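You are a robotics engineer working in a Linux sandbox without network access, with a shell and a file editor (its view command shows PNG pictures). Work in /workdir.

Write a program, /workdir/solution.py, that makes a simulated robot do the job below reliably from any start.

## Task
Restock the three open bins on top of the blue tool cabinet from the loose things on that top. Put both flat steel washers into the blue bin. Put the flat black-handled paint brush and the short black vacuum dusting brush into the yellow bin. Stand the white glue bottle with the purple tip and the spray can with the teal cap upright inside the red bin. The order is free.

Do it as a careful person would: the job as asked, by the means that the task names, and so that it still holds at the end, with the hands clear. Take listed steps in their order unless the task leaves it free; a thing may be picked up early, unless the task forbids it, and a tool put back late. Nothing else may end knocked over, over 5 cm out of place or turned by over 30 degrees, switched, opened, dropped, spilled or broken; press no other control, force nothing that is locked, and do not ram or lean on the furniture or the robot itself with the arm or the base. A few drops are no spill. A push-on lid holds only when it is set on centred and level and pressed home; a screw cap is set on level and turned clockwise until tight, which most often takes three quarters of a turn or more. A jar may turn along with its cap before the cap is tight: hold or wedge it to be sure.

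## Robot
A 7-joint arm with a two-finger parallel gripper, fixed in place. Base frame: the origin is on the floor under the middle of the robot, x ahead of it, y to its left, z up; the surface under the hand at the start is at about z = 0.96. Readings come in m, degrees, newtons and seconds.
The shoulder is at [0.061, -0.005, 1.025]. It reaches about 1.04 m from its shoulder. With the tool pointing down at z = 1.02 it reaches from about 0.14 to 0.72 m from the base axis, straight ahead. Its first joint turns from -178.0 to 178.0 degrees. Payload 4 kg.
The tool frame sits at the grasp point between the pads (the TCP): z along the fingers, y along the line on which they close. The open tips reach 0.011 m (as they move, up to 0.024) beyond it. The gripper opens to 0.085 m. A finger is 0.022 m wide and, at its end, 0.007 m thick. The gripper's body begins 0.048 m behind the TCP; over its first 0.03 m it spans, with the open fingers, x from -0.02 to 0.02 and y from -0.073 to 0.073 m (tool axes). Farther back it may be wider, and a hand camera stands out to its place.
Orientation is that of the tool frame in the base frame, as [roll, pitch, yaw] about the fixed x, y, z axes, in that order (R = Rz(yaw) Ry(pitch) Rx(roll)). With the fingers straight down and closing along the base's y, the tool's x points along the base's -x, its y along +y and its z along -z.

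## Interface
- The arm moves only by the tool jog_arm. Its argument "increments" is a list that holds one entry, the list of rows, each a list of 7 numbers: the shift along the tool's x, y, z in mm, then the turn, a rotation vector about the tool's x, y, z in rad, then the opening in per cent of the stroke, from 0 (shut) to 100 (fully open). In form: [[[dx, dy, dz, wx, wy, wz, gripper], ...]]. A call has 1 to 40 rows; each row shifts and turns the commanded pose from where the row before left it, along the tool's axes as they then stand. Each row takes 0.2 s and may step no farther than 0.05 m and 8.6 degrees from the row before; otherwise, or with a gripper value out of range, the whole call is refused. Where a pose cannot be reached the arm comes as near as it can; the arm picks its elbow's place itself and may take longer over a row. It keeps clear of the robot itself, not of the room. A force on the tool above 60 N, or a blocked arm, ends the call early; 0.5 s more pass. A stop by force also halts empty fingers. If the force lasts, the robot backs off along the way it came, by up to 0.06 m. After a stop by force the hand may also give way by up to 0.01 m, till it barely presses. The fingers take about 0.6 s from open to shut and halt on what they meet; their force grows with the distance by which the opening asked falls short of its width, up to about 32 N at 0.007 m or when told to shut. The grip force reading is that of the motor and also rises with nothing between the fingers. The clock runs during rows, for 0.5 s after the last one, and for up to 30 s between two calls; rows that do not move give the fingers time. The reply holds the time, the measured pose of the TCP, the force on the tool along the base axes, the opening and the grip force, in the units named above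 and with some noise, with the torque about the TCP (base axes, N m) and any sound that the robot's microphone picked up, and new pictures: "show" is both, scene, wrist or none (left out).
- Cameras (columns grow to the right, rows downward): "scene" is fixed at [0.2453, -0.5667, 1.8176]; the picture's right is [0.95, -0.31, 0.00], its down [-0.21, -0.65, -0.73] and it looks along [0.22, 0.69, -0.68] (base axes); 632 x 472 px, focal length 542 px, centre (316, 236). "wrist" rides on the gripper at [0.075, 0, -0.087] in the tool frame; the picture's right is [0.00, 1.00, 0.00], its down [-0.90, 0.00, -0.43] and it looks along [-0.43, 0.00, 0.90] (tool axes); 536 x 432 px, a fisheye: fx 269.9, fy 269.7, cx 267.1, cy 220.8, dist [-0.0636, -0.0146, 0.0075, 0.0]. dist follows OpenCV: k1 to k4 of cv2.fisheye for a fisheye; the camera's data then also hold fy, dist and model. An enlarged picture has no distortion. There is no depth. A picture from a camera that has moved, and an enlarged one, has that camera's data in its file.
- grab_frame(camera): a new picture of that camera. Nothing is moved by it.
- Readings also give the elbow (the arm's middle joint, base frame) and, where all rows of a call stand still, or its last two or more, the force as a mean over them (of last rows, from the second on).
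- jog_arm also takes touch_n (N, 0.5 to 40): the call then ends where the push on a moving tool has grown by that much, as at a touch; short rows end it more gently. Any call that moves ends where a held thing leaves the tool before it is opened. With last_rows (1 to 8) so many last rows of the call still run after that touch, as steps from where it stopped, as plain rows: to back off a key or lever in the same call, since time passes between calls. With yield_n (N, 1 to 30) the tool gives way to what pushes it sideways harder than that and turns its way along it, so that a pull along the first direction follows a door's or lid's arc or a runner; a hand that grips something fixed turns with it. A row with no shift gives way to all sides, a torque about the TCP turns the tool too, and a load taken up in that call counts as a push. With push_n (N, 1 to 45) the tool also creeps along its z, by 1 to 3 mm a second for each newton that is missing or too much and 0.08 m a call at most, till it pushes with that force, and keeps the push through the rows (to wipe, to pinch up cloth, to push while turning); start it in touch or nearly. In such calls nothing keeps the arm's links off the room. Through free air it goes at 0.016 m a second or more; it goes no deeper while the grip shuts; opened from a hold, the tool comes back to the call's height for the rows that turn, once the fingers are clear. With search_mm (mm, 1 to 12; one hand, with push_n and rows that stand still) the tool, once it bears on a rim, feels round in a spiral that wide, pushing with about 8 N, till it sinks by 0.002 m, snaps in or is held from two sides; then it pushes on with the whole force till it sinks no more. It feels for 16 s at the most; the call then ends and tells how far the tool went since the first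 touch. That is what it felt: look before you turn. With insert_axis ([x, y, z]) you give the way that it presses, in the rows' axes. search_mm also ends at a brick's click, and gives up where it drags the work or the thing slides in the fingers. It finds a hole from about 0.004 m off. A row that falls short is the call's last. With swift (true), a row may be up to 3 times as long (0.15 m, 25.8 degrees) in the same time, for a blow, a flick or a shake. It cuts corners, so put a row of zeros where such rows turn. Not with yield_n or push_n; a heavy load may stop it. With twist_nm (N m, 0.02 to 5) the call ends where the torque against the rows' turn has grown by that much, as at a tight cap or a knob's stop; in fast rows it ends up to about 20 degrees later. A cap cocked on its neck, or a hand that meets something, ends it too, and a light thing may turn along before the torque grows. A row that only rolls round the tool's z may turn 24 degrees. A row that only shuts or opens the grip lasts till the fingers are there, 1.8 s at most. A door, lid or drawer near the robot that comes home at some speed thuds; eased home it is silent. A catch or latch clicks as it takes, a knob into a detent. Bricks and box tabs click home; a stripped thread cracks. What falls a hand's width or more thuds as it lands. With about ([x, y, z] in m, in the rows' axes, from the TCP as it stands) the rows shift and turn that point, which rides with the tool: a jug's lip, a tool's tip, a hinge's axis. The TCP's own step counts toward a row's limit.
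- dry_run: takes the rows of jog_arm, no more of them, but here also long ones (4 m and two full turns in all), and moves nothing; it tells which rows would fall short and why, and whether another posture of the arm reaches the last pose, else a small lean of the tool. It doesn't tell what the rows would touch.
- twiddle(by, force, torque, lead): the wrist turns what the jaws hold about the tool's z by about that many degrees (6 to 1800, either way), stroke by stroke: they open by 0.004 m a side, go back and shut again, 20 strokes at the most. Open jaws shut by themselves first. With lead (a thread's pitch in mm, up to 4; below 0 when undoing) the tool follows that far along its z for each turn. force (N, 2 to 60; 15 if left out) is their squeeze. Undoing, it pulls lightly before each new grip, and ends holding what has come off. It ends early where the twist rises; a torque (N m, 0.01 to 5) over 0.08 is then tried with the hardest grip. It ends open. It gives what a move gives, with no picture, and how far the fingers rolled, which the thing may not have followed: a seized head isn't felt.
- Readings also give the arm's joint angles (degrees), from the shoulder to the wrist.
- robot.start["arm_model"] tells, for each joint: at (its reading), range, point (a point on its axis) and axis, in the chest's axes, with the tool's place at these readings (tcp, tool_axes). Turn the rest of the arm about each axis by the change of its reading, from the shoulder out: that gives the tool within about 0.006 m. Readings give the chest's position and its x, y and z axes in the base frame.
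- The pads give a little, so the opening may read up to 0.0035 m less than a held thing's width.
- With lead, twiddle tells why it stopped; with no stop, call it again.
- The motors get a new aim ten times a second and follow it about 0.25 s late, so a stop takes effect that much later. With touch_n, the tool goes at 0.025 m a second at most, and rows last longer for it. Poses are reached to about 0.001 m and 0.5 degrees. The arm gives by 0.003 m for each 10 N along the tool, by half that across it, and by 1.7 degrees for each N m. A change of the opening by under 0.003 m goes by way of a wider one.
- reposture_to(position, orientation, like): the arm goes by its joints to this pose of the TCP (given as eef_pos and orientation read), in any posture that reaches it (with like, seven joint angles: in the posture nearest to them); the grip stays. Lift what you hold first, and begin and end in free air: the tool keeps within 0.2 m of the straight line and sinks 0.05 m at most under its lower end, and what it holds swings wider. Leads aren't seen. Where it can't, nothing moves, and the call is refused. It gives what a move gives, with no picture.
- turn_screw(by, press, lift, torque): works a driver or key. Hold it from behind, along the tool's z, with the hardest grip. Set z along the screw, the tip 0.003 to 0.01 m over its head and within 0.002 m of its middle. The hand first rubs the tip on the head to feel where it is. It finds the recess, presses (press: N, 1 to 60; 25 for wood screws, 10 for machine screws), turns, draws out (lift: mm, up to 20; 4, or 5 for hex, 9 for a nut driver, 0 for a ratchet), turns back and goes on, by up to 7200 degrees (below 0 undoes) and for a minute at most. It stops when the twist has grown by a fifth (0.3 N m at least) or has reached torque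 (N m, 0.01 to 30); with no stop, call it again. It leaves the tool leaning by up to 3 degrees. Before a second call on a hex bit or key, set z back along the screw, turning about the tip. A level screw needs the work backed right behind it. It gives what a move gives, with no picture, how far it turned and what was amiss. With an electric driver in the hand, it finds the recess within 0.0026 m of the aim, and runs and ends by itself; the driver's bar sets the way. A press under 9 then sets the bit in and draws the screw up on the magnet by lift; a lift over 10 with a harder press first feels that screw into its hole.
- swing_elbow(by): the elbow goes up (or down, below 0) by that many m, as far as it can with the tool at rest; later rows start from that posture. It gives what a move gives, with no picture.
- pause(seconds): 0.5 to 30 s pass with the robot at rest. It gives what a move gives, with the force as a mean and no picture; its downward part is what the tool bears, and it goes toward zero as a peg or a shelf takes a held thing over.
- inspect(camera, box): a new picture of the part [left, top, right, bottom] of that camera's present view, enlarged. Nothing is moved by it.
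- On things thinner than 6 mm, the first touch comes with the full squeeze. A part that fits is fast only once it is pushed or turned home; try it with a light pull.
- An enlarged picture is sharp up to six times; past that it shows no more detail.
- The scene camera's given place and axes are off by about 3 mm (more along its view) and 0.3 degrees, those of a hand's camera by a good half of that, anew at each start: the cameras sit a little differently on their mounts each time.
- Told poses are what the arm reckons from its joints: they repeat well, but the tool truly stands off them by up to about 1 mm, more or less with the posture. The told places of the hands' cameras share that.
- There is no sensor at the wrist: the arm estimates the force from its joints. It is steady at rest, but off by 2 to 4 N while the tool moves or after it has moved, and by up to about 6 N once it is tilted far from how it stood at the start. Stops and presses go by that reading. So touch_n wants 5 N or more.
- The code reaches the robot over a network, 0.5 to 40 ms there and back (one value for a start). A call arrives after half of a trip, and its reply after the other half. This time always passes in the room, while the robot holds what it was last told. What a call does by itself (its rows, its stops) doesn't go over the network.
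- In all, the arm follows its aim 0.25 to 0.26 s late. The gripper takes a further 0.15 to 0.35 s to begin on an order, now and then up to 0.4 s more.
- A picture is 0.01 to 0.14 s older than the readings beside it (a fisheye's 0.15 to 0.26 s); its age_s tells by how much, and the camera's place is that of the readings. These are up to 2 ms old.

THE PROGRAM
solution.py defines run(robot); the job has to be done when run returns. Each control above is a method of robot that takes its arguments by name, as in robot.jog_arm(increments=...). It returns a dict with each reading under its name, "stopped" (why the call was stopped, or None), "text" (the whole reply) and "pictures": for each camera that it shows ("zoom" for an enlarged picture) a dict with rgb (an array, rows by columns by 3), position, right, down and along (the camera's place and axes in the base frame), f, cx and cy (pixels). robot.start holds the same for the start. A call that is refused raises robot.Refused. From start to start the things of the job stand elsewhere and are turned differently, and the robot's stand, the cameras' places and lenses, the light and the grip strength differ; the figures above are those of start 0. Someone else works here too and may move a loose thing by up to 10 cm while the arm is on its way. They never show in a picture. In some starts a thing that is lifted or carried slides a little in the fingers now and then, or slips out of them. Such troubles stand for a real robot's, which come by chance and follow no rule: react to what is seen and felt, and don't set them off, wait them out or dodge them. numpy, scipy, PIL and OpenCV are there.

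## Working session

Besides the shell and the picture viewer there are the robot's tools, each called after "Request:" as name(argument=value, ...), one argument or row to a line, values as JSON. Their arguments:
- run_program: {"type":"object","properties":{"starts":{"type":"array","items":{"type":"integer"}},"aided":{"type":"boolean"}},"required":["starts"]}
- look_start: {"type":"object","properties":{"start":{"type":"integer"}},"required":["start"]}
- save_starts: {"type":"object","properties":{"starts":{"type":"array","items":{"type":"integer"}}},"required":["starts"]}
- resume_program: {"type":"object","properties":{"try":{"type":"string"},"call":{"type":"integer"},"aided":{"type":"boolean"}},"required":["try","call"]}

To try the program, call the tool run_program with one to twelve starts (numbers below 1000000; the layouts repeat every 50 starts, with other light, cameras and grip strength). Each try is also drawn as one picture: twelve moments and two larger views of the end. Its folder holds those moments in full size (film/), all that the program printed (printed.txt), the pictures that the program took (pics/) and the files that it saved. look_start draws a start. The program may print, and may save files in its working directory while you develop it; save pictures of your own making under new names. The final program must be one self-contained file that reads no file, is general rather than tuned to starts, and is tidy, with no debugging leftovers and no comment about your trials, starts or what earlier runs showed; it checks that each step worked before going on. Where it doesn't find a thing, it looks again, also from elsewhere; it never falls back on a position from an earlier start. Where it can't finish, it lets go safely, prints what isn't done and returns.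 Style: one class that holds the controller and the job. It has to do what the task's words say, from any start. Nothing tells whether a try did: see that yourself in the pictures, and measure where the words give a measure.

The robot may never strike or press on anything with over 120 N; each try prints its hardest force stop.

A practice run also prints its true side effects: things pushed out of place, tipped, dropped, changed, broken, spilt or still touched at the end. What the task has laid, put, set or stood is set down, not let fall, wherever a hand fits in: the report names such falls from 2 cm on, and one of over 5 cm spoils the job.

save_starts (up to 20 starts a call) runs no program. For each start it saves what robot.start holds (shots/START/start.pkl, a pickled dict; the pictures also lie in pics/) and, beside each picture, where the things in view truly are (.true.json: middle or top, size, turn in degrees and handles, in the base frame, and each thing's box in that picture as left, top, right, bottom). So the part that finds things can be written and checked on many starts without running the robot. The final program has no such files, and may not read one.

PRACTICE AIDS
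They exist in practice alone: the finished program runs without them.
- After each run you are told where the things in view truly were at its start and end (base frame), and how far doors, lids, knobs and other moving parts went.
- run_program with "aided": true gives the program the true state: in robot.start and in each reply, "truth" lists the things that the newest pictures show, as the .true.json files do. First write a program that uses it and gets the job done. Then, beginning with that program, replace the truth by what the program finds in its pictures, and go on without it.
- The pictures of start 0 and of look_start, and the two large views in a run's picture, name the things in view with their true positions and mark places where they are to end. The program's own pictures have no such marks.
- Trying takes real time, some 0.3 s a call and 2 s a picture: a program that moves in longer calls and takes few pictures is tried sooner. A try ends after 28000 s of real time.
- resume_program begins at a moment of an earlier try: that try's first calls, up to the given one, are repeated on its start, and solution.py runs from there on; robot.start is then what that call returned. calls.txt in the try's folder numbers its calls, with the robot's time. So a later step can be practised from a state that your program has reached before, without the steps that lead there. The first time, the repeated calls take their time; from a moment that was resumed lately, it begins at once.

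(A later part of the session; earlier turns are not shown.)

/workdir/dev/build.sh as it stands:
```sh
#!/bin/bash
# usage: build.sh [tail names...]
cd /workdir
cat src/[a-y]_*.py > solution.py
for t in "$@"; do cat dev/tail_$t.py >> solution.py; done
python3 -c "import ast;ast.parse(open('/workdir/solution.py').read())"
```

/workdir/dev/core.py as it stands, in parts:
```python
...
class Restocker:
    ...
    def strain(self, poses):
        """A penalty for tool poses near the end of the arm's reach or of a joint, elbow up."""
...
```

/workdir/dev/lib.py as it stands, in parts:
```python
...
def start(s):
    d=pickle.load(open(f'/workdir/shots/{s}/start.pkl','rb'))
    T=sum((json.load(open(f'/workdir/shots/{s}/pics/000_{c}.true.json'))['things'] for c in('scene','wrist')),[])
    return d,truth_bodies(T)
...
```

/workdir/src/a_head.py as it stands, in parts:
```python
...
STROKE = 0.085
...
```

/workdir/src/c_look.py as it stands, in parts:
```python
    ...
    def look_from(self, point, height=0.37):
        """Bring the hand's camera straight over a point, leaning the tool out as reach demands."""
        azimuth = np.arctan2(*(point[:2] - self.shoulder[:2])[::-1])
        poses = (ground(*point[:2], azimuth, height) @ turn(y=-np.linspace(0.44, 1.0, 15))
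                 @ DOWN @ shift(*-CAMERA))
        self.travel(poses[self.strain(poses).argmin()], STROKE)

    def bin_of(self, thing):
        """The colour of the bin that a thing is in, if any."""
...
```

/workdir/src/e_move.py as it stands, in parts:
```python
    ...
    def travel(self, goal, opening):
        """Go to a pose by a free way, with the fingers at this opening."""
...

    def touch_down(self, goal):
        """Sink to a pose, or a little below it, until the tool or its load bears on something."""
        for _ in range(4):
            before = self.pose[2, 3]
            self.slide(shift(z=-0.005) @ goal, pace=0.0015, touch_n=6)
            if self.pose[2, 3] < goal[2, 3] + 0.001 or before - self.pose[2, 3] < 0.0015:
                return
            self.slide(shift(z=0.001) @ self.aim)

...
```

Request:
run_program(
  starts=[108,109,112,121],
  aided=true,
)

```text
start 108: the program ran to its end; ended at 455 s after 316 calls; force stops 0; side effects: none; picture: runs/024_start108/film.png
truly, at the start (base frame, m): washer middle [0.459, 0.259, 0.961], turned -134.0 degrees; parts bin middle [0.757, 0.03, 1.022], turned -90.0 degrees; washer middle [0.586, -0.237, 0.961], turned -3.0 degrees; black-handled paint brush middle [0.546, 0.082, 0.966], turned -145.0 degrees; parts bin middle [0.757, 0.25, 1.022], turned -90.0 degrees; black dusting brush attachment middle [0.558, 0.252, 0.979], turned -87.0 degrees; glue bottle middle [0.555, -0.123, 1.047], turned -86.0 degrees; parts bin top [0.757, -0.19, 0.964], turned -90.0 degrees; contact cleaner can middle [0.511, -0.208, 1.041], turned -91.0 degrees
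truly, at the end (base frame, m): washer middle [0.767, 0.045, 0.965], turned -96.0 degrees; parts bin middle [0.757, 0.03, 1.022], turned -90.0 degrees; washer middle [0.737, 0.017, 0.965], turned -53.0 degrees; black-handled paint brush middle [0.759, 0.257, 0.97], turned -106.0 degrees; parts bin middle [0.757, 0.248, 1.022], turned -90.0 degrees; black dusting brush attachment middle [0.784, 0.268, 0.994], turned -55.0 degrees; glue bottle middle [0.702, -0.177, 1.051], turned -137.0 degrees; parts bin top [0.757, -0.19, 0.964], turned -90.0 degrees; contact cleaner can middle [0.803, -0.191, 1.045], turned -90.0 degrees; lid middle [0.803, -0.191, 1.117], turned -90.0 degrees; top tool cabinet drawer middle [0.558, 0.03, 0.841], slid to 0.0 (shut 0.0, open 0.375); parts bin middle [0.757, -0.19, 1.022], turned -90.0 degrees
truly, parts that move: top tool cabinet drawer slides from 0 (shut) to 375 (open) mm: 0 at the start, 0 to 0 on the way, 0 at the end; second tool cabinet drawer slides from 0 (shut) to 375 (open) mm: 0 at the start, 0 to 0 on the way, 0 at the end; third tool cabinet drawer slides from 0 (shut) to 375 (open) mm: 0 at the start, 0 to 0 on the way, 0 at the end
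Looking again: the glue bottle slipped out of the fingers.
Looking again: the paint brush is not where it was.
Looking again: the paint brush slipped out of the fingers.

start 109: the program ran to its end; ended at 304 s after 178 calls; force stops 0; side effects: none; picture: runs/024_start109/film.png
truly, at the start (base frame, m): washer middle [0.406, 0.038, 0.961], turned -50.0 degrees; parts bin middle [0.657, 0.03, 1.022], turned -90.0 degrees; washer middle [0.371, -0.024, 0.961], turned 80.0 degrees; black-handled paint brush middle [0.456, 0.038, 0.966], turned -173.0 degrees; parts bin middle [0.657, 0.25, 1.022], turned -90.0 degrees; black dusting brush attachment middle [0.458, 0.252, 0.979], turned -87.0 degrees; glue bottle middle [0.457, -0.136, 1.047], turned -180.0 degrees; parts bin top [0.657, -0.19, 0.964], turned -90.0 degrees; contact cleaner can middle [0.382, -0.224, 1.041], turned -93.0 degrees; lid middle [0.382, -0.224, 1.113], turned -93.0 degrees; parts bin middle [0.657, -0.19, 1.022], turned -90.0 degrees
truly, at the end (base frame, m): washer middle [0.65, 0.059, 0.965], turned 149.0 degrees; parts bin middle [0.657, 0.03, 1.022], turned -90.0 degrees; washer middle [0.626, 0.031, 0.965], turned 112.0 degrees; black-handled paint brush middle [0.645, 0.259, 0.97], turned -67.0 degrees; parts bin middle [0.657, 0.25, 1.022], turned -90.0 degrees; black dusting brush attachment middle [0.62, 0.269, 0.993], turned -51.0 degrees; glue bottle middle [0.607, -0.176, 1.051], turned 145.0 degrees; parts bin top [0.657, -0.19, 0.964], turned -90.0 degrees; contact cleaner can middle [0.705, -0.19, 1.045], turned -99.0 degrees; lid middle [0.705, -0.19, 1.117], turned -99.0 degrees; toothbrush middle [0.655, 0.208, 0.972], turned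 0.0 degrees; top tool cabinet drawer middle [0.458, 0.03, 0.841], slid to 0.0 (shut 0.0, open 0.375); parts bin middle [0.657, -0.19, 1.022], turned -90.0 degrees
truly, parts that move: top tool cabinet drawer slides from 0 (shut) to 375 (open) mm: 0 at the start, 0 to 0 on the way, 0 at the end; second tool cabinet drawer slides from 0 (shut) to 375 (open) mm: 0 at the start, 0 to 0 on the way, 0 at the end; third tool cabinet drawer slides from 0 (shut) to 375 (open) mm: 0 at the start, 0 to 0 on the way, 0 at the end

start 112: the program ran to its end; ended at 306 s after 178 calls; force stops 0; side effects: none; picture: runs/024_start112/film.png
truly, at the start (base frame, m): washer middle [0.54, -0.038, 0.961], turned -173.0 degrees; parts bin middle [0.707, 0.08, 1.022], turned -90.0 degrees; washer middle [0.435, 0.167, 0.961], turned 160.0 degrees; black-handled paint brush middle [0.535, 0.145, 0.966], turned 174.0 degrees; parts bin middle [0.707, 0.3, 1.022], turned -90.0 degrees; black dusting brush attachment middle [0.508, 0.302, 0.979], turned -87.0 degrees; glue bottle middle [0.438, -0.061, 1.047], turned -87.0 degrees; parts bin top [0.707, -0.14, 0.964], turned -90.0 degrees; contact cleaner can middle [0.463, -0.205, 1.041], turned 87.0 degrees; lid middle [0.463, -0.205, 1.113], turned 87.0 degrees
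truly, at the end (base frame, m): washer middle [0.663, 0.082, 0.965], turned -144.0 degrees; parts bin middle [0.707, 0.08, 1.022], turned -90.0 degrees; washer middle [0.69, 0.111, 0.965], turned -144.0 degrees; black-handled paint brush middle [0.706, 0.319, 0.97], turned -83.0 degrees; parts bin middle [0.707, 0.3, 1.022], turned -90.0 degrees; black dusting brush attachment middle [0.723, 0.309, 0.989], turned -105.0 degrees; glue bottle middle [0.655, -0.127, 1.051], turned -57.0 degrees; parts bin top [0.707, -0.14, 0.964], turned -90.0 degrees; contact cleaner can middle [0.755, -0.142, 1.045], turned 58.0 degrees; lid middle [0.755, -0.142, 1.117], turned 58.0 degrees; top tool cabinet drawer middle [0.508, 0.08, 0.841], slid to 0.0 (shut 0.0, open 0.375); parts bin middle [0.707, -0.14, 1.022], turned -90.0 degrees
truly, parts that move: top tool cabinet drawer slides from 0 (shut) to 375 (open) mm: 0 at the start, 0 to 0 on the way, 0 at the end; second tool cabinet drawer slides from 0 (shut) to 375 (open) mm: 0 at the start, 0 to 0 on the way, 0 at the end

start 121: the program ran to its end; ended at 829 s after 620 calls; force stops 0; side effects: none; picture: runs/024_start121/film.png
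truly, at the start (base frame, m): washer middle [0.491, 0.168, 0.961], turned 51.0 degrees; parts bin middle [0.644, 0.007, 1.022], turned -95.0 degrees; washer middle [0.548, -0.165, 0.961], turned 53.0 degrees; black-handled paint brush middle [0.685, 0.129, 0.966], turned -89.0 degrees; parts bin middle [0.707, 0.25, 1.022], turned -90.0 degrees; black dusting brush attachment middle [0.508, 0.252, 0.979], turned -87.0 degrees; glue bottle middle [0.438, 0.052, 1.047], turned 83.0 degrees; parts bin top [0.707, -0.19, 0.964], turned -90.0 degrees; contact cleaner can middle [0.488, -0.239, 1.041], turned -179.0 degrees; lid middle [0.488, -0.239, 1.113], turned -179.0 degrees
truly, at the end (base frame, m): washer middle [0.613, -0.004, 0.965], turned -96.0 degrees; parts bin middle [0.644, 0.007, 1.022], turned -95.0 degrees; washer middle [0.657, 0.033, 0.965], turned 25.0 degrees; black-handled paint brush middle [0.709, 0.276, 0.97], turned -88.0 degrees; parts bin middle [0.707, 0.246, 1.022], turned -89.0 degrees; black dusting brush attachment middle [0.702, 0.241, 0.989], turned -124.0 degrees; glue bottle middle [0.651, -0.175, 1.051], turned 9.0 degrees; contact cleaner can middle [0.754, -0.189, 1.045], turned 180.0 degrees; lid middle [0.754, -0.189, 1.117], turned 180.0 degrees; toothbrush middle [0.705, 0.197, 0.972], turned 3.0 degrees; top tool cabinet drawer middle [0.508, 0.03, 0.841], slid to 0.0 (shut 0.0, open 0.375); parts bin middle [0.707, -0.19, 1.022], turned -90.0 degrees
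truly, parts that move: top tool cabinet drawer slides from 0 (shut) to 375 (open) mm: 0 at the start, 0 to 0 on the way, 0 at the end; second tool cabinet drawer slides from 0 (shut) to 375 (open) mm: 0 at the start, 0 to 0 on the way, 0 at the end; third tool cabinet drawer slides from 0 (shut) to 375 (open) mm: 0 at the start, 0 to 0 on the way, 0 at the end
Looking again: the arm did not get where it was sent.
Looking again: the arm did not get where it was sent.
Looking again: the arm did not get where it was sent.
Looking again: the arm did not get where it was sent.
Looking again: the arm did not get where it was sent.
Looking again: the arm did not get where it was sent.
Looking again: the arm did not get where it was sent.
Looking again: the arm did not get where it was sent.
Looking again: the arm did not get where it was sent.
```

```bash
cd /workdir; python3 dev/ev.py '024_*' | cut -c1-700; grep -c DOUBT runs/024_*/notes.txt; grep -B12 -m1 "TROUBLE" runs/024_start121/notes.txt | cut -c1-260; echo; grep -h "plan \|drag \|TROUBLE\|DOUBT\|raise\|sag" runs/024_start121/notes.txt | cut -c1-200
```

```text
== 024_start108 grip 24: #68 heard: thud; #68 glue fell [22, 1, -30] tilt 1>1 d191 w0; #129 paint moved [21, -76, 0] tilt 0>0 d37 w36; #179 paint fell [-30, 21, -30] tilt 0>0 d150 w0; #246 paint slid [7, 3, -22] tilt 0>0 d36 w28
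== 024_start109 grip 33: 
== 024_start112 grip 42: 
== 024_start121 grip 34: #495 bin moved [0, -4, 0] tilt 0>0 d52 w25; #611 paint slid [3, -5, -15] tilt 0>0 d49 w28
runs/024_start108/notes.txt:2
runs/024_start109/notes.txt:0
runs/024_start112/notes.txt:0
runs/024_start121/notes.txt:0
    [26] again paint brush [0.684, 0.128, 0.96] 0.002
    [29] plan paint brush [-0.342, 0.128, 0.0, -0.016, -0.032, 0.003, 0.333, 0.03, -0.01, 0.003, 0.035, -0.011, 0.189] 151.67
    [34] drag paint brush [-0.044, 1.322, -0.211, 0.047, -0.179, 0.009, 0.044, -0.042] 3.654
    [34] way [0.0, 0.0, 0.0, 0.0, 0.0, 0.0, 0.0, 0.0] 0.0
#85 jog_arm 14  t 137.2 [0.6439, 0.1303, 1.0885] [171.7, 5.4, 62.2] F [1.9, -3.7, -1.3] w 0.0 27.5 q [175, -55, 96, 42, 72, 113, 26]  ['out of reach, approached as far as the arm can: row 10 (row 10: joint 1 at its end (1 is at the shoulder); short by 0.006 m 
#86 swing_elbow  {'by': 0.3} t 138.0 [0.6438, 0.1303, 1.089] [171.7, 5.4, 62.2] F [1.9, -3.8, -1.5] w 0.0 27.2 q [175, -55, 96, 42, 72, 113, 26]  
    [34] way [0.0, 0.0, 0.0, 0.0, 0.0, 0.0, 0.0, 0.0] 0.0
#87 jog_arm 5  t 138.9 [0.6425, 0.1291, 1.0818] [172.2, 6.2, 64.3] F [1.5, -4.5, -2.2] w 0.0 27.3 q [175, -58, 87, 43, 80, 117, 26]  ['out of reach, approached as far as the arm can: row 1 (row 1: joint 1, 6 at its end (1 is at the shoulder); short by 0.005 m 
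#88 swing_elbow  {'by': 0.3} t 140.2 [0.6418, 0.1289, 1.0831] [172.3, 6.5, 64.3] F [2.1, -3.6, -1.9] w 0.0 27.1 q [175, -54, 100, 42, 68, 112, 28]  
    [34] way [0.0, 0.0, 0.0, 0.0, 0.0, 0.0, 0.0, 0.0] 0.0
#89 jog_arm 4  t 141.1 [0.6404, 0.1289, 1.0745] [173.1, 7.5, 67.1] F [1.7, -4.1, -0.8] w 0.0 27.7 q [175, -59, 88, 43, 79, 117, 29]  ['out of reach, approached as far as the arm can: row 1 (row 1: joint 1, 6 at its end (1 is at the shoulder); short by 0.007 m 
#90 swing_elbow  {'by': 0.3} t 142.3 [0.6405, 0.1288, 1.075] [173.0, 7.5, 67.1] F [1.4, -4.0, -1.5] w 0.0 27.3 q [175, -56, 97, 43, 71, 114, 30]  
    [34] TROUBLE the arm did not get where it was sent

    [18] plan spray can [0.014, 0.85, 0.0, 0.0, 0.055, 0.0, 0.0, -0.201, -0.129, 0.0, 0.005, -0.001, 0.166] 1.08
    [19] sag 231 0.004
    [23] plan glue bottle [1.108, 0.411, 0.0, 0.0, -0.053, 0.015, -0.193, 0.339, -0.48, 0.008, -0.105, 0.062, 0.218] 0.26
    [29] plan paint brush [-0.342, 0.128, 0.0, -0.016, -0.032, 0.003, 0.333, 0.03, -0.01, 0.003, 0.035, -0.011, 0.189] 151.67
    [34] drag paint brush [-0.044, 1.322, -0.211, 0.047, -0.179, 0.009, 0.044, -0.042] 3.654
    [34] TROUBLE the arm did not get where it was sent
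    [47] plan paint brush [0.809, 0.134, 0.0, -0.019, -0.014, -0.0, -0.001, 0.052, -0.003, 0.0, -0.009, 0.026, 0.139] 148.94
    [51] drag paint brush [-0.018, -1.534, -0.192, -0.001, -0.142, -0.001, -1.174, -0.038] 2.656
    [55] plan paint brush [-0.348, 0.261, 0.0, -0.037, -0.029, 0.0, 0.001, -0.016, 0.0, 0.0, -0.013, 0.039, 0.093] 2.43
    [57] TROUBLE the arm did not get where it was sent
    [71] plan paint brush [-0.109, 0.216, 0.0, -0.038, -0.028, 0.002, -0.001, -0.017, 0.02, 0.0, -0.007, 0.005, 0.064] 2.38
    [74] TROUBLE the arm did not get where it was sent
    [86] plan dusting brush [-0.004, 0.22, -0.001, -0.007, 0.014, 0.015, 0.642, 0.024, 0.043, 0.002, -0.001, -0.002, 0.152] 0.22
    [88] TROUBLE the arm did not get where it was sent
    [101] plan dusting brush [-0.522, 0.19, 0.012, -0.015, -0.007, 0.01, 0.654, 0.01, -0.017, 0.0, -0.007, -0.001, 0.149] 0.25
    [102] TROUBLE the arm did not get where it was sent
    [114] plan dusting brush [0.812, 0.192, 0.055, -0.021, -0.016, 0.006, 0.648, 0.055, -0.096, 0.002, 0.008, -0.002, 0.143] 0.37
    [115] TROUBLE the arm did not get where it was sent
    [125] TROUBLE the arm did not get where it was sent
    [136] plan washer [-2.826, 0.0, 0.0, 0.0, -0.036, -0.033, -1.524, 0.009, -0.109, 0.004, -0.065, 0.051, 0.217] 2.89
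    [138] drag washer [0.0, 0.203, 0.24, 0.004, -0.01, -0.01, -2.798, 0.0] 0.069
    [141] plan washer [1.726, 0.0, 0.0, 0.0, 0.024, 0.028, 1.229, -0.001, -0.004, 0.004, -0.025, 0.02, 0.183] 1.44
    [144] plan washer [1.852, 0.0, 0.0, 0.0, -0.032, -0.01, -0.728, 0.112, -0.124, 0.001, -0.005, 0.0, 0.086] 0.21
    [148] plan paint brush [0.445, 0.106, 0.0, -0.04, -0.04, 0.027, 0.028, -0.006, 0.318, 0.0, -0.0, -0.013, 0.159] 1.96
    [154] plan dusting brush [1.318, -0.017, -0.034, -0.021, -0.045, 0.003, 0.658, 0.06, 0.071, 0.007, -0.013, 0.01, 0.2] 1.24
    [157] TROUBLE the arm did not get where it was sent
    [168] plan dusting brush [-0.537, 0.044, -0.104, -0.033, -0.058, 0.013, 0.54, -0.014, 0.215, 0.011, -0.007, -0.014, 0.213] 2.88
    [168] TROUBLE the arm did not get where it was sent
    [181] plan dusting brush [1.358, 0.219, -0.098, -0.012, -0.016, 0.019, -0.771, 0.269, 0.333, 0.0, 0.031, 0.005, 0.198] 2.03
```

```bash
cd /workdir; grep -B7 "TROUBLE" runs/024_start108/notes.txt | cut -c1-220;  grep -h "plan \|drag \|TROUBLE\|DOUBT\|raise\|sag" runs/024_start108/notes.txt | cut -c1-200
```

```text
    [23] again glue bottle [0.557, -0.122, 0.96] 0.002
#65 jog_arm 3 {'touch_n': 8} t 90.7 [0.5525, -0.1283, 1.1111] [-180.0, -30.9, 43.1] F [-0.1, 1.9, 0.1] w 0.0605 0.1 q [4, 24, 57, 82, -51, 88, 97]  
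#66 jog_arm 3  t 92.2 [0.5525, -0.1281, 1.1113] [-180.0, -30.9, 43.2] F [-0.7, 2.1, 0.2] w 0.029 22.3 q [4, 24, 57, 82, -51, 88, 97]  
#67 jog_arm 7  t 94.2 [0.5522, -0.1283, 1.1416] [-179.9, -30.8, 43.0] F [0.0, 1.1, -3.2] w 0.029 22.7 q [4, 24, 58, 76, -51, 92, 93]  
    [24] placing [0.048, -0.015, -0.193, -0.251, 0.107, 0.014, -0.009, -0.045, 0.365] 0.005
    [24] way [0.023, -0.004, 0.12, 0.013, -0.018, 0.005, 0.003, -0.008] 0.0
#68 jog_arm 18  t 98.1 [0.606, -0.1431, 1.2612] [-179.5, -28.1, 27.6] F [0.9, 1.5, 0.9] w 0.0 18.9 q [-5, 30, 57, 41, -56, 107, 60] stopped in row 10: the held thing left the tool; the commanded pose is now the measured 
    [24] TROUBLE the glue bottle slipped out of the fingers
--
#134 grab_frame {'camera': 'wrist'}
#135 grab_frame {'camera': 'scene'}
    [45] round spray can 0.111 0.085 0.334 0.004
    [45] round glue bottle 0.017 0.019 0.078 0.002
#136 inspect {'camera': 'wrist', 'box': [169, 121, 363, 315]}
    [45] flat paint brush None [0.47, 0.31, 0.28]
    [45] again paint brush None None
    [45] TROUBLE the paint brush is not where it was
--
#175 jog_arm 10 {'touch_n': 6} t 222.5 [0.5663, 0.0094, 0.9843] [-180.0, -7.7, -56.6] F [0.3, 1.3, 2.1] w 0.036 0.1 q [46, 45, 80, 85, -41, 79, -24] stopped in row 8: the force on the tool changed by as much as was asked
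#176 jog_arm 3  t 223.7 [0.5663, 0.0094, 0.9843] [-180.0, -7.7, -56.6] F [0.6, 1.1, 4.2] w 0.036 0.1 q [46, 45, 80, 85, -41, 79, -24]  
#177 jog_arm 3  t 225.6 [0.5662, 0.0092, 0.9858] [-179.9, -7.7, -56.6] F [0.3, 1.4, 6.9] w 0.0178 22.8 q [46, 45, 80, 85, -41, 79, -24]  
#178 jog_arm 8  t 227.7 [0.5665, 0.0097, 1.0154] [-179.9, -7.7, -56.6] F [0.3, 1.6, 0.0] w 0.0178 23.0 q [46, 43, 80, 81, -39, 83, -26]  
    [57] placing [-0.018, 0.015, -0.252, 0.075, 0.217, 0.002, -0.005, -0.013, 0.38] 1.916
    [58] way [-0.028, 0.029, 0.095, 0.175, -0.133, -0.124, 0.027, 0.069] 0.0
#179 jog_arm 22  t 231.3 [0.5628, 0.0707, 1.1318] [-162.9, -14.7, -43.0] F [-0.1, 2.4, 1.3] w 0.0 18.6 q [64, 26, 88, 85, -37, 74, -18] stopped in row 9: the held thing left the tool; the commanded pose is now the measur
    [58] TROUBLE the paint brush slipped out of the fingers
    [17] plan spray can [-0.021, 0.85, 0.0, 0.0, 0.052, 0.0, -0.0, 0.106, 0.025, 0.0, 0.006, -0.006, 0.129] 1.08
    [18] sag 235 0.002
    [22] plan glue bottle [0.751, 0.536, 0.0, 0.0, 0.048, -0.015, -0.191, -0.444, 0.087, 0.014, -0.066, -0.046, 0.365] 0.44
    [24] TROUBLE the glue bottle slipped out of the fingers
    [39] plan glue bottle [0.762, 0.532, 0.0, 0.0, -0.052, 0.012, -0.169, -0.534, -0.464, 0.005, -0.009, -0.011, 0.468] 0.43
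    [44] plan paint brush [1.392, 0.261, 0.0, -0.03, -0.038, 0.002, 0.363, 0.033, -0.071, 0.0, 0.003, -0.029, 0.191] 1.77
    [45] DOUBT paint brush
    [45] TROUBLE the paint brush is not where it was
    [56] plan paint brush [-1.222, 0.135, 0.0, -0.006, -0.017, 0.015, -0.248, 0.077, 0.217, 0.003, -0.016, -0.02, 0.395] 2.03
    [58] TROUBLE the paint brush slipped out of the fingers
    [70] plan paint brush [0.553, 0.138, 0.0, -0.025, -0.025, 0.018, -0.216, 0.079, 0.247, 0.005, -0.061, 0.012, 0.381] 2.53
    [75] plan dusting brush [-0.31, 0.325, 0.159, -0.018, 0.009, 0.009, 0.616, 0.15, -0.223, 0.014, -0.041, -0.055, 0.219] 1.78
    [80] plan washer [0.14, 0.0, 0.0, 0.0, -0.059, -0.001, 0.592, 0.043, -0.01, 0.001, 0.019, 0.017, 0.219] 0.66
    [80] DOUBT washer
    [82] plan washer [0.148, 0.0, 0.0, 0.0, -0.027, -0.014, -0.735, 0.153, -0.162, 0.003, -0.003, -0.017, 0.217] 0.85
    [85] plan washer [0.001, 0.0, 0.0, 0.0, -0.052, 0.01, 0.657, 0.11, 0.118, 0.003, -0.013, -0.019, 0.371] 2.51
    [87] drag washer [0.0, -0.001, 0.228, -0.002, 0.012, -0.001, 0.016, 0.0] 0.068
    [89] plan washer [0.011, 0.0, 0.0, 0.0, 0.003, 0.018, 0.727, 0.177, 0.186, 0.001, -0.027, -0.019, 0.308] 0.46
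```

```bash
cd /workdir; grep "^#.* jog_arm" runs/024_start121/notes.txt | sed -E "s/\{[^}]*\}//; s/ F \[[^]]*\] w [0-9.]+ [0-9.]+//" | cut -c1-140 | sed -n '8,42p'; python3 - <<'E'
import pickle
d=pickle.load(open('/workdir/shots/0/start.pkl','rb')); print(d['arm_model']['range'],d['arm_model']['at'])
for s in range(0,50,4): print(pickle.load(open(f'/workdir/shots/{s}/start.pkl','rb'))['joint angles'])
E
```

```text
#24 jog_arm 7  t 35.2 [0.5933, 0.0003, 1.2187] [179.6, -25.0, 0.2] q [16, 13, 23, 66, -7, 77, 5]  
#28 jog_arm 8  t 37.7 [0.6319, 0.2358, 1.2196] [180.0, -25.4, 22.3] q [30, 26, 16, 46, -9, 83, 4]  
#32 jog_arm 15  t 41.6 [0.4615, -0.225, 1.2198] [-180.0, -24.9, -29.1] q [3, 2, 35, 78, -2, 75, 3]  
#35 jog_arm 10  t 46.9 [0.4377, -0.2399, 1.1204] [179.7, -48.9, 1.0] q [28, -14, 74, 115, -36, 40, 73]  
#38 jog_arm 14  t 50.5 [0.4829, -0.239, 1.0856] [179.8, -48.9, 1.0] q [56, -15, 97, 117, -38, 31, 75]  
#41 jog_arm 3  t 52.0 [0.4827, -0.2398, 1.0814] [179.8, -48.9, 1.0] q [57, -16, 98, 117, -38, 30, 75]  
#42 jog_arm 3  t 53.7 [0.4828, -0.2394, 1.0815] [179.6, -48.9, 1.1] q [57, -16, 98, 117, -38, 30, 76]  
#43 jog_arm 7  t 55.6 [0.4829, -0.2391, 1.1109] [179.6, -48.9, 1.1] q [50, -12, 93, 113, -40, 37, 74]  
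#45 jog_arm 18  t 60.4 [0.7495, -0.1897, 1.2299] [-180.0, -48.5, 0.2] q [8, 34, 66, 60, -67, 69, 49]  
#48 jog_arm 26  t 66.3 [0.7486, -0.1891, 1.1095] [-180.0, -48.5, 0.2] q [12, 36, 62, 80, -76, 55, 67]  
#49 jog_arm 23  t 71.0 [0.7491, -0.1893, 1.085] [-180.0, -48.5, 0.2] q [12, 38, 61, 83, -79, 54, 71] stopped in row 21: the force on the too
#50 jog_arm 3  t 72.5 [0.7491, -0.1893, 1.0849] [-180.0, -48.5, 0.2] q [12, 38, 61, 83, -79, 54, 71]  
#51 jog_arm 15  t 76.1 [0.7489, -0.1895, 1.2298] [-180.0, -48.5, 0.2] q [8, 34, 66, 60, -67, 68, 49]  
#52 jog_arm 7  t 78.0 [0.6665, -0.1786, 1.2192] [-179.8, -25.4, -16.9] q [9, 37, 74, 43, -51, 94, 19]  
#56 jog_arm 11  t 81.2 [0.4075, 0.0456, 1.2198] [-180.0, -24.9, 7.9] q [102, 27, 141, 91, -35, 91, 41]  
#59 jog_arm 12  t 87.6 [0.4259, 0.0264, 1.1661] [180.0, -23.6, 63.5] q [108, 0, 128, 90, -24, 88, 83]  
#62 jog_arm 14  t 91.2 [0.4373, 0.0481, 1.1169] [180.0, -23.6, 63.5] q [110, -2, 123, 97, -22, 77, 80]  
#65 jog_arm 3  t 92.7 [0.4371, 0.0481, 1.1116] [180.0, -23.6, 63.5] q [110, -2, 122, 98, -22, 76, 81]  
#66 jog_arm 3  t 94.7 [0.4371, 0.0482, 1.1117] [180.0, -23.6, 63.5] q [110, -2, 122, 98, -22, 76, 81]  
#67 jog_arm 7  t 96.6 [0.4369, 0.0483, 1.1417] [180.0, -23.6, 63.5] q [108, -1, 122, 93, -22, 81, 79]  
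#68 jog_arm 25  t 103.6 [0.6469, -0.1741, 1.2604] [179.9, -23.8, -11.0] q [146, -34, 135, 30, 28, 98, -2]  
#71 jog_arm 26  t 109.5 [0.6468, -0.174, 1.1406] [179.9, -23.8, -11.0] q [135, -29, 135, 64, 22, 71, -6]  
#72 jog_arm 28  t 114.3 [0.6468, -0.1741, 1.1159] [179.9, -23.7, -11.0] q [135, -29, 136, 68, 22, 67, -7] stopped in row 21: the force on th
#73 jog_arm 3  t 115.4 [0.647, -0.174, 1.1161] [179.9, -23.8, -11.0] q [135, -29, 136, 68, 22, 66, -7]  
#74 jog_arm 12  t 116.9 [0.647, -0.1739, 1.1159] [179.8, -24.0, -11.0] q [134, -28, 136, 69, 22, 66, -7] stopped in row 5: the force on the 
#75 jog_arm 3  t 118.6 [0.647, -0.174, 1.1159] [-179.8, -23.7, -11.1] q [134, -29, 136, 68, 22, 67, -7]  
#76 jog_arm 15  t 122.2 [0.6463, -0.174, 1.2596] [-179.7, -23.7, -11.1] q [146, -34, 135, 31, 28, 97, -2]  
#77 jog_arm 4  t 123.5 [0.643, -0.1721, 1.2196] [179.5, -25.3, -16.2] q [141, -28, 137, 50, 25, 84, -10]  
#81 jog_arm 10  t 126.3 [0.6558, 0.1205, 1.2209] [-179.6, -25.2, 11.3] q [166, -30, 129, 49, 29, 85, -12]  
#85 jog_arm 14  t 137.2 [0.6439, 0.1303, 1.0885] [171.7, 5.4, 62.2] q [175, -55, 96, 42, 72, 113, 26]  ['out of reach, approached as far as 
#87 jog_arm 5  t 138.9 [0.6425, 0.1291, 1.0818] [172.2, 6.2, 64.3] q [175, -58, 87, 43, 80, 117, 26]  ['out of reach, approached as far as t
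#89 jog_arm 4  t 141.1 [0.6404, 0.1289, 1.0745] [173.1, 7.5, 67.1] q [175, -59, 88, 43, 79, 117, 29]  ['out of reach, approached as far as t
#91 jog_arm 11  t 143.3 [0.639, 0.1273, 1.0822] [173.1, 7.3, 67.2] q [175, -58, 88, 42, 79, 118, 29]  ['out of reach, approached as far as t
#93 jog_arm 11  t 147.6 [0.5045, 0.2479, 1.2187] [-180.0, -25.0, 29.1] q [155, -30, 84, 71, 44, 87, -29]  
#96 jog_arm 5  t 149.2 [0.5018, 0.1323, 1.2193] [-179.9, -25.6, 16.9] q [130, -28, 72, 79, 42, 86, -32]  
[[-175.0, 175.0], [-126.0, 126.0], [-175.0, 175.0], [2.0, 145.0], [-175.0, 175.0], [-117.0, 117.0], [-175.0, 175.0]] [8.66, 6.41, -20.49, 57.19, 2.52, 116.82, 152.05]
[8.7, 6.4, -20.5, 57.2, 2.5, 116.8, 152.1]
[12.9, 6.2, -16.1, 57.1, 1.9, 116.8, 152.0]
[-32.8, 6.3, 7.0, 56.8, -0.7, 116.9, -140.6]
[63.6, 7.7, 13.2, 55.3, -2.0, 117.2, 128.8]
[1.3, 5.1, 28.8, 58.5, -2.8, 116.8, -154.0]
[-28.1, 6.7, 20.9, 56.6, -2.7, 117.2, -132.4]
[41.1, 5.7, 58.9, 59.8, -5.4, 117.1, -164.6]
[-36.0, 7.5, 20.4, 55.7, -2.9, 117.3, -125.2]
[33.4, 6.1, -0.7, 57.0, 0.1, 116.9, 145.9]
[32.1, 6.1, -2.2, 56.9, 0.2, 117.1, 145.9]
[35.0, 6.3, -1.4, 56.8, 0.2, 116.9, 143.7]
[-10.9, 5.6, 23.9, 57.9, -2.5, 116.9, -146.5]
[26.9, 5.4, 49.4, 59.4, -4.5, 117.0, -159.7]
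```

```bash
cd /workdir; grep -B9 "DOUBT" runs/024_start108/notes.txt | cut -c1-200; echo; for r in 109 112; do grep -h "again\|flat\|tall" runs/024_start$r/notes.txt | sed -n '/again/{x;p;x;p};h' | cut -c10-90 | paste - - | cut -c1-170; done; python3 - <<'E'
import sys; sys.path.insert(0,'dev'); from ed import *
sub('src/c_look.py','''        self.travel(poses[self.strain(poses).argmin()], STROKE)
''','''        self.travel(poses[self.strain(poses).argmin()], STROKE)
        self.unwind(azimuth)
''')
sub('src/e_move.py','''    def touch_down(self''','''    def unwind(self, azimuth):
        """Bring the arm back into one plane, before its drifting elbow winds a joint to its stop."""
        if abs(self.reading["joint angles"][2]) > 35:
            with suppress(self.robot.Refused):
                self.reading = self.robot.reposture_to(
                    position=self.reading["eef_pos"], orientation=self.reading["orientation"],
                    like=[-float(np.degrees(azimuth)), 15, 0, 60, 0, 80, 0])

    def touch_down(self''')
E
dev/build.sh log
```

```text
    [44] flat paint brush None [0.68, 0.58]
    [44] again paint brush [0.545, 0.08, 0.96] 0.003
#129 jog_arm 14 {'touch_n': 8} t 181.1 [0.5316, 0.1056, 0.9911] [-179.9, -15.0, -55.6] F [-0.7, 0.9, 2.0] w 0.0364 0.0 q [67, 45, 85, 90, -36, 74, -37]  
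#130 grab_frame {'camera': 'wrist'}
#131 grab_frame {'camera': 'scene'}
    [45] round spray can 0.159 0.08 0.289 0.008
    [45] round glue bottle 0.059 0.048 0.312 0.004
    [45] flat paint brush None [0.27, 0.27, 0.26]
    [45] again paint brush None None
    [45] DOUBT paint brush
--
    [80] plan washer [0.14, 0.0, 0.0, 0.0, -0.059, -0.001, 0.592, 0.043, -0.01, 0.001, 0.019, 0.017, 0.219] 0.66
    [80] way [0.0, 0.0, 0.0, 0.0, 0.0, 0.0, 0.0, 0.0] 0.0
#259 jog_arm 9  t 349.0 [0.5875, -0.2377, 1.0434] [-179.8, 0.2, 7.7] F [-0.4, 0.7, 1.9] w 0.0385 0.1 q [-3, 45, 55, 52, -36, 97, 52]  
#260 grab_frame {'camera': 'wrist'}
#261 grab_frame {'camera': 'scene'}
    [80] round spray can 0.169 0.094 0.331 0.009
    [80] round glue bottle 0.476 0.304 1.304 0.016
    [80] flat washer None [0.17, 0.16, 0.15]
    [80] again washer None None
    [80] DOUBT washer

tall spray can 0.1	again spray can [0.382, -0.224, 0.96] 0.002
tall spray can 0.083	again spray can [0.382, -0.223, 0.96] 0.001
tall spray can 0.094	again spray can [0.382, -0.223, 0.96] 0.001
tall glue bottle 0.077	again glue bottle [0.457, -0.136, 0.96] 0.002
tall glue bottle 0.12	again glue bottle [0.457, -0.136, 0.96] 0.0
tall glue bottle 0.234	again glue bottle [0.456, -0.136, 0.96] 0.001
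flat paint brush None [0.68, 0.56]	again paint brush [0.455, 0.037, 0.96] 0.001
flat paint brush None [0.68, 0.57]	again paint brush [0.458, 0.038, 0.96] 0.003
flat paint brush None [0.67, 0.56]	again paint brush [0.457, 0.038, 0.96] 0.003
flat dusting brush None [0.88, 0.53]	again dusting brush [0.457, 0.266, 0.96] 0.001
flat dusting brush None [0.82, 0.67, 0.6]	again dusting brush [0.454, 0.267, 0.96] 0.004
flat dusting brush None [0.76, 0.62]	again dusting brush [0.454, 0.268, 0.96] 0.004
flat washer None [0.99, 0.99, 0.19]	again washer [0.37, -0.025, 0.96] 0.0
flat washer None [0.99, 0.99, 0.23]	again washer [0.37, -0.024, 0.96] 0.001
flat washer None [0.99, 0.94, 0.2]	again washer [0.37, -0.025, 0.96] 0.0
flat washer None [0.99, 0.21, 0.18]	again washer [0.405, 0.037, 0.96] 0.001
flat washer None [0.99, 0.2]	again washer [0.406, 0.038, 0.96] 0.001
flat washer None [0.95, 0.17]	again washer [0.406, 0.039, 0.96] 0.002
tall spray can 0.087	again spray can [0.463, -0.205, 0.96] 0.003
tall spray can 0.113	again spray can [0.464, -0.204, 0.96] 0.001
tall spray can 0.143	again spray can [0.463, -0.205, 0.96] 0.001
tall glue bottle 0.1	again glue bottle [0.438, -0.061, 0.96] 0.001
tall glue bottle 0.102	again glue bottle [0.438, -0.062, 0.96] 0.001
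tall glue bottle 0.194	again glue bottle [0.438, -0.061, 0.96] 0.0
flat paint brush None [0.67, 0.57]	again paint brush [0.536, 0.145, 0.96] 0.002
flat paint brush None [0.68, 0.56]	again paint brush [0.537, 0.145, 0.96] 0.001
flat paint brush None [0.67, 0.48]	again paint brush [0.537, 0.146, 0.96] 0.001
flat dusting brush None [0.86, 0.51]	again dusting brush [0.507, 0.316, 0.96] 0.001
flat dusting brush None [0.77, 0.56, 0.54]	again dusting brush [0.505, 0.314, 0.96] 0.008
flat dusting brush None [0.74, 0.57, 0.52]	again dusting brush [0.509, 0.316, 0.96] 0.003
flat washer None [0.99, 0.2]	again washer [0.539, -0.039, 0.96] 0.001
flat washer None [0.99, 0.22]	again washer [0.539, -0.038, 0.96] 0.0
flat washer None [0.89, 0.2]	again washer [0.539, -0.039, 0.96] 0.0
flat washer None [0.99, 0.21]	again washer [0.435, 0.166, 0.96] 0.001
flat washer None [0.99, 0.19]	again washer [0.435, 0.167, 0.96] 0.0
flat washer None [0.94, 0.2]	again washer [0.435, 0.166, 0.96] 0.0
```

Request:
run_program(
  starts=[121,115,116,117,118,119],
  aided=true,
)

```text
start 121: the program ran to its end; ended at 343 s after 195 calls; force stops 0; side effects: none; picture: runs/025_start121/film.png
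truly, at the start (base frame, m): washer middle [0.491, 0.168, 0.961], turned 51.0 degrees; parts bin middle [0.644, 0.007, 1.022], turned -95.0 degrees; washer middle [0.548, -0.165, 0.961], turned 53.0 degrees; black-handled paint brush middle [0.685, 0.129, 0.966], turned -89.0 degrees; parts bin middle [0.707, 0.25, 1.022], turned -90.0 degrees; black dusting brush attachment middle [0.508, 0.252, 0.979], turned -87.0 degrees; glue bottle middle [0.438, 0.052, 1.047], turned 83.0 degrees; parts bin top [0.707, -0.19, 0.964], turned -90.0 degrees; contact cleaner can middle [0.488, -0.239, 1.041], turned -179.0 degrees; lid middle [0.488, -0.239, 1.113], turned -179.0 degrees
truly, at the end (base frame, m): washer middle [0.654, 0.034, 0.965], turned 65.0 degrees; parts bin middle [0.644, 0.007, 1.022], turned -95.0 degrees; washer middle [0.602, -0.027, 0.965], turned 111.0 degrees; black-handled paint brush middle [0.695, 0.276, 0.97], turned -82.0 degrees; parts bin middle [0.707, 0.249, 1.022], turned -90.0 degrees; black dusting brush attachment middle [0.726, 0.249, 0.989], turned -39.0 degrees; glue bottle middle [0.652, -0.175, 1.051], turned 79.0 degrees; contact cleaner can middle [0.753, -0.196, 1.045], turned 150.0 degrees; lid middle [0.753, -0.196, 1.117], turned 150.0 degrees; top tool cabinet drawer middle [0.508, 0.03, 0.841], slid to 0.0 (shut 0.0, open 0.375); toothbrush middle [0.705, 0.207, 0.972], turned 0.0 degrees; parts bin middle [0.707, -0.19, 1.022], turned -90.0 degrees
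truly, parts that move: top tool cabinet drawer slides from 0 (shut) to 375 (open) mm: 0 at the start, 0 to 0 on the way, 0 at the end; second tool cabinet drawer slides from 0 (shut) to 375 (open) mm: 0 at the start, 0 to 0 on the way, 0 at the end; third tool cabinet drawer slides from 0 (shut) to 375 (open) mm: 0 at the start, 0 to 0 on the way, 0 at the end

start 115: the program ran to its end; ended at 338 s after 203 calls; force stops 0; side effects: none; picture: runs/025_start115/film.png
truly, at the start (base frame, m): washer middle [0.474, 0.038, 0.961], turned -23.0 degrees; parts bin middle [0.741, 0.029, 1.022], turned 4.0 degrees; washer middle [0.621, -0.083, 0.961], turned 14.0 degrees; black-handled paint brush middle [0.592, 0.036, 0.966], turned 180.0 degrees; parts bin middle [0.757, 0.25, 1.022], turned -90.0 degrees; black dusting brush attachment middle [0.558, 0.252, 0.979], turned -87.0 degrees; glue bottle middle [0.57, -0.126, 1.047], turned 174.0 degrees; contact cleaner can middle [0.568, -0.215, 1.041], turned -122.0 degrees; lid middle [0.568, -0.215, 1.113], turned -122.0 degrees
truly, at the end (base frame, m): washer middle [0.789, -0.019, 0.965], turned -22.0 degrees; parts bin middle [0.741, 0.029, 1.022], turned 4.0 degrees; washer middle [0.754, 0.028, 0.965], turned 36.0 degrees; black-handled paint brush middle [0.765, 0.279, 0.97], turned -98.0 degrees; parts bin middle [0.757, 0.248, 1.022], turned -90.0 degrees; black dusting brush attachment middle [0.801, 0.249, 0.993], turned -51.0 degrees; glue bottle middle [0.7, -0.178, 1.051], turned -176.0 degrees; contact cleaner can middle [0.805, -0.193, 1.045], turned -165.0 degrees; lid middle [0.805, -0.193, 1.117], turned -165.0 degrees; toothbrush middle [0.755, 0.206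, 0.972], turned 0.0 degrees; top tool cabinet drawer middle [0.558, 0.03, 0.841], slid to 0.0 (shut 0.0, open 0.375); parts bin middle [0.757, -0.19, 1.022], turned -90.0 degrees
truly, parts that move: top tool cabinet drawer slides from 0 (shut) to 375 (open) mm: 0 at the start, 0 to 0 on the way, 0 at the end; second tool cabinet drawer slides from 0 (shut) to 375 (open) mm: 0 at the start, 0 to 0 on the way, 0 at the end; third tool cabinet drawer slides from 0 (shut) to 375 (open) mm: 0 at the start, 0 to 0 on the way, 0 at the end

start 116: the program ran to its end; ended at 308 s after 184 calls; force stops 0; side effects: none; picture: runs/025_start116/film.png
truly, at the start (base frame, m): washer middle [0.39, 0.111, 0.961], turned -123.0 degrees; parts bin middle [0.657, 0.08, 1.022], turned -90.0 degrees; washer middle [0.383, 0.238, 0.961], turned -70.0 degrees; black-handled paint brush middle [0.471, 0.169, 0.966], turned 173.0 degrees; parts bin middle [0.657, 0.3, 1.022], turned -90.0 degrees; black dusting brush attachment middle [0.458, 0.302, 0.979], turned -87.0 degrees; glue bottle middle [0.425, -0.034, 1.047], turned 12.0 degrees; parts bin top [0.627, -0.138, 0.964], turned 84.0 degrees; contact cleaner can middle [0.396, -0.194, 1.041], turned -21.0 degrees; lid middle [0.396, -0.194, 1.113], turned -21.0 degrees; parts bin middle [0.627, -0.138, 1.022], turned 84.0 degrees; top tool cabinet drawer middle [0.458, 0.08, 0.841], slid to 0.0 (shut 0.0, open 0.375)
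truly, at the end (base frame, m): washer middle [0.666, 0.072, 0.965], turned -177.0 degrees; parts bin middle [0.657, 0.08, 1.022], turned -90.0 degrees; washer middle [0.622, 0.111, 0.965], turned -14.0 degrees; black-handled paint brush middle [0.651, 0.299, 0.97], turned 90.0 degrees; parts bin middle [0.657, 0.3, 1.022], turned -90.0 degrees; black dusting brush attachment middle [0.653, 0.319, 0.991], turned -71.0 degrees; glue bottle middle [0.578, -0.118, 1.051], turned -48.0 degrees; parts bin top [0.627, -0.138, 0.964], turned 84.0 degrees; contact cleaner can middle [0.676, -0.144, 1.045], turned -20.0 degrees; lid middle [0.676, -0.144, 1.117], turned -20.0 degrees; parts bin middle [0.627, -0.138, 1.022], turned 84.0 degrees; top tool cabinet drawer middle [0.458, 0.08, 0.841], slid to 0.0 (shut 0.0, open 0.375)
truly, parts that move: top tool cabinet drawer slides from 0 (shut) to 375 (open) mm: 0 at the start, 0 to 0 on the way, 0 at the end

start 117: the program ran to its end; ended at 316 s after 185 calls; force stops 0; side effects: none; picture: runs/025_start117/film.png
truly, at the start (base frame, m): washer middle [0.446, -0.037, 0.961], turned -160.0 degrees; parts bin middle [0.707, 0.08, 1.022], turned -90.0 degrees; washer middle [0.432, -0.097, 0.961], turned -124.0 degrees; black-handled paint brush middle [0.422, 0.171, 0.966], turned -174.0 degrees; parts bin middle [0.707, 0.3, 1.022], turned -90.0 degrees; black dusting brush attachment middle [0.508, 0.302, 0.979], turned -87.0 degrees; glue bottle middle [0.541, 0.091, 1.047], turned 77.0 degrees; parts bin top [0.672, -0.123, 0.964], turned 105.0 degrees; contact cleaner can middle [0.437, -0.208, 1.041], turned 59.0 degrees
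truly, at the end (base frame, m): washer middle [0.704, 0.074, 0.965], turned -142.0 degrees; parts bin middle [0.707, 0.08, 1.022], turned -90.0 degrees; washer middle [0.656, 0.081, 0.965], turned -68.0 degrees; black-handled paint brush middle [0.704, 0.309, 0.97], turned -67.0 degrees; parts bin middle [0.707, 0.3, 1.022], turned -90.0 degrees; black dusting brush attachment middle [0.683, 0.329, 0.987], turned -71.0 degrees; glue bottle middle [0.622, -0.122, 1.051], turned 39.0 degrees; parts bin top [0.672, -0.123, 0.964], turned 105.0 degrees; contact cleaner can middle [0.722, -0.109, 1.045], turned 43.0 degrees; lid middle [0.722, -0.109, 1.117], turned 43.0 degrees; parts bin middle [0.672, -0.123, 1.022], turned 105.0 degrees; top tool cabinet drawer middle [0.508, 0.08, 0.841], slid to 0.0 (shut 0.0, open 0.375)
truly, parts that move: top tool cabinet drawer slides from 0 (shut) to 375 (open) mm: 0 at the start, 0 to 0 on the way, 0 at the end; second tool cabinet drawer slides from 0 (shut) to 375 (open) mm: 0 at the start, 0 to 0 on the way, 0 at the end

start 118: the program ran to its end; ended at 482 s after 533 calls; force stops 0; side effects: none; picture: runs/025_start118/film.png
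truly, at the start (base frame, m): washer middle [0.472, 0.126, 0.961], turned -127.0 degrees; parts bin middle [0.707, 0.03, 1.022], turned -90.0 degrees; washer middle [0.436, 0.088, 0.961], turned 128.0 degrees; black-handled paint brush middle [0.541, 0.091, 0.966], turned -175.0 degrees; parts bin middle [0.707, 0.25, 1.022], turned -90.0 degrees; black dusting brush attachment middle [0.508, 0.252, 0.979], turned -87.0 degrees; glue bottle middle [0.424, -0.021, 1.047], turned 111.0 degrees; contact cleaner can middle [0.464, -0.259, 1.041], turned 56.0 degrees
truly, at the end (base frame, m): washer middle [0.672, 0.036, 0.968], turned -179.0 degrees; parts bin middle [0.707, 0.03, 1.022], turned -90.0 degrees; washer middle [0.683, 0.039, 0.965], turned 163.0 degrees; black-handled paint brush middle [0.704, 0.262, 0.97], turned -85.0 degrees; parts bin middle [0.707, 0.249, 1.022], turned -90.0 degrees; black dusting brush attachment middle [0.684, 0.276, 0.993], turned -69.0 degrees; glue bottle middle [0.614, -0.15, 1.051], turned 74.0 degrees; contact cleaner can middle [0.714, -0.162, 1.045], turned 150.0 degrees; lid middle [0.714, -0.162, 1.117], turned 150.0 degrees; parts bin middle [0.665, -0.165, 1.022], turned 88.0 degrees; top tool cabinet drawer middle [0.508, 0.03, 0.841], slid to 0.0 (shut 0.0, open 0.375); toothbrush middle [0.705, 0.207, 0.972], turned 0.0 degrees
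truly, parts that move: top tool cabinet drawer slides from 0 (shut) to 375 (open) mm: 0 at the start, 0 to 0 on the way, 0 at the end; second tool cabinet drawer slides from 0 (shut) to 375 (open) mm: 0 at the start, 0 to 0 on the way, 0 at the end; third tool cabinet drawer slides from 0 (shut) to 375 (open) mm: 0 at the start, 0 to 0 on the way, 0 at the end
Looking again: the washer slipped out of the fingers.
Looking again: a washer is not to be seen.
Looking again: a washer is not to be seen.
Looking again: a washer is not to be seen.
Looking again: a washer is not to be seen.
Looking again: a washer is not to be seen.
Not done: 1 washer for the blue bin.

start 119: the program ran to its end; ended at 327 s after 193 calls; force stops 0; side effects: none; picture: runs/025_start119/film.png
truly, at the start (base frame, m): washer middle [0.562, -0.036, 0.961], turned -125.0 degrees; parts bin middle [0.657, 0.08, 1.022], turned -90.0 degrees; washer middle [0.452, 0.148, 0.961], turned -131.0 degrees; black-handled paint brush middle [0.531, 0.2, 0.966], turned -90.0 degrees; parts bin middle [0.657, 0.3, 1.022], turned -90.0 degrees; black dusting brush attachment middle [0.458, 0.302, 0.979], turned -87.0 degrees; glue bottle middle [0.459, -0.053, 1.047], turned -125.0 degrees; parts bin top [0.657, -0.14, 0.964], turned -90.0 degrees; contact cleaner can middle [0.481, -0.164, 1.041], turned -153.0 degrees; lid middle [0.481, -0.164, 1.113], turned -153.0 degrees; toothbrush middle [0.655, 0.258, 0.972], turned 0.0 degrees
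truly, at the end (base frame, m): washer middle [0.633, 0.08, 0.965], turned -81.0 degrees; parts bin middle [0.657, 0.08, 1.022], turned -90.0 degrees; washer middle [0.68, 0.115, 0.965], turned -166.0 degrees; black-handled paint brush middle [0.635, 0.311, 0.97], turned -68.0 degrees; parts bin middle [0.657, 0.3, 1.022], turned -90.0 degrees; black dusting brush attachment middle [0.699, 0.304, 0.991], turned -62.0 degrees; glue bottle middle [0.603, -0.124, 1.051], turned -158.0 degrees; parts bin top [0.657, -0.14, 0.964], turned -90.0 degrees; contact cleaner can middle [0.702, -0.139, 1.045], turned -161.0 degrees; lid middle [0.702, -0.139, 1.117], turned -161.0 degrees; top tool cabinet drawer middle [0.458, 0.08, 0.841], slid to 0.0 (shut 0.0, open 0.375); parts bin middle [0.657, -0.14, 1.022], turned -90.0 degrees
truly, parts that move: top tool cabinet drawer slides from 0 (shut) to 375 (open) mm: 0 at the start, 0 to 0 on the way, 0 at the end; second tool cabinet drawer slides from 0 (shut) to 375 (open) mm: 0 at the start, 0 to 0 on the way, 0 at the end; third tool cabinet drawer slides from 0 (shut) to 375 (open) mm: 0 at the start, 0 to 0 on the way, 0 at the end
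```

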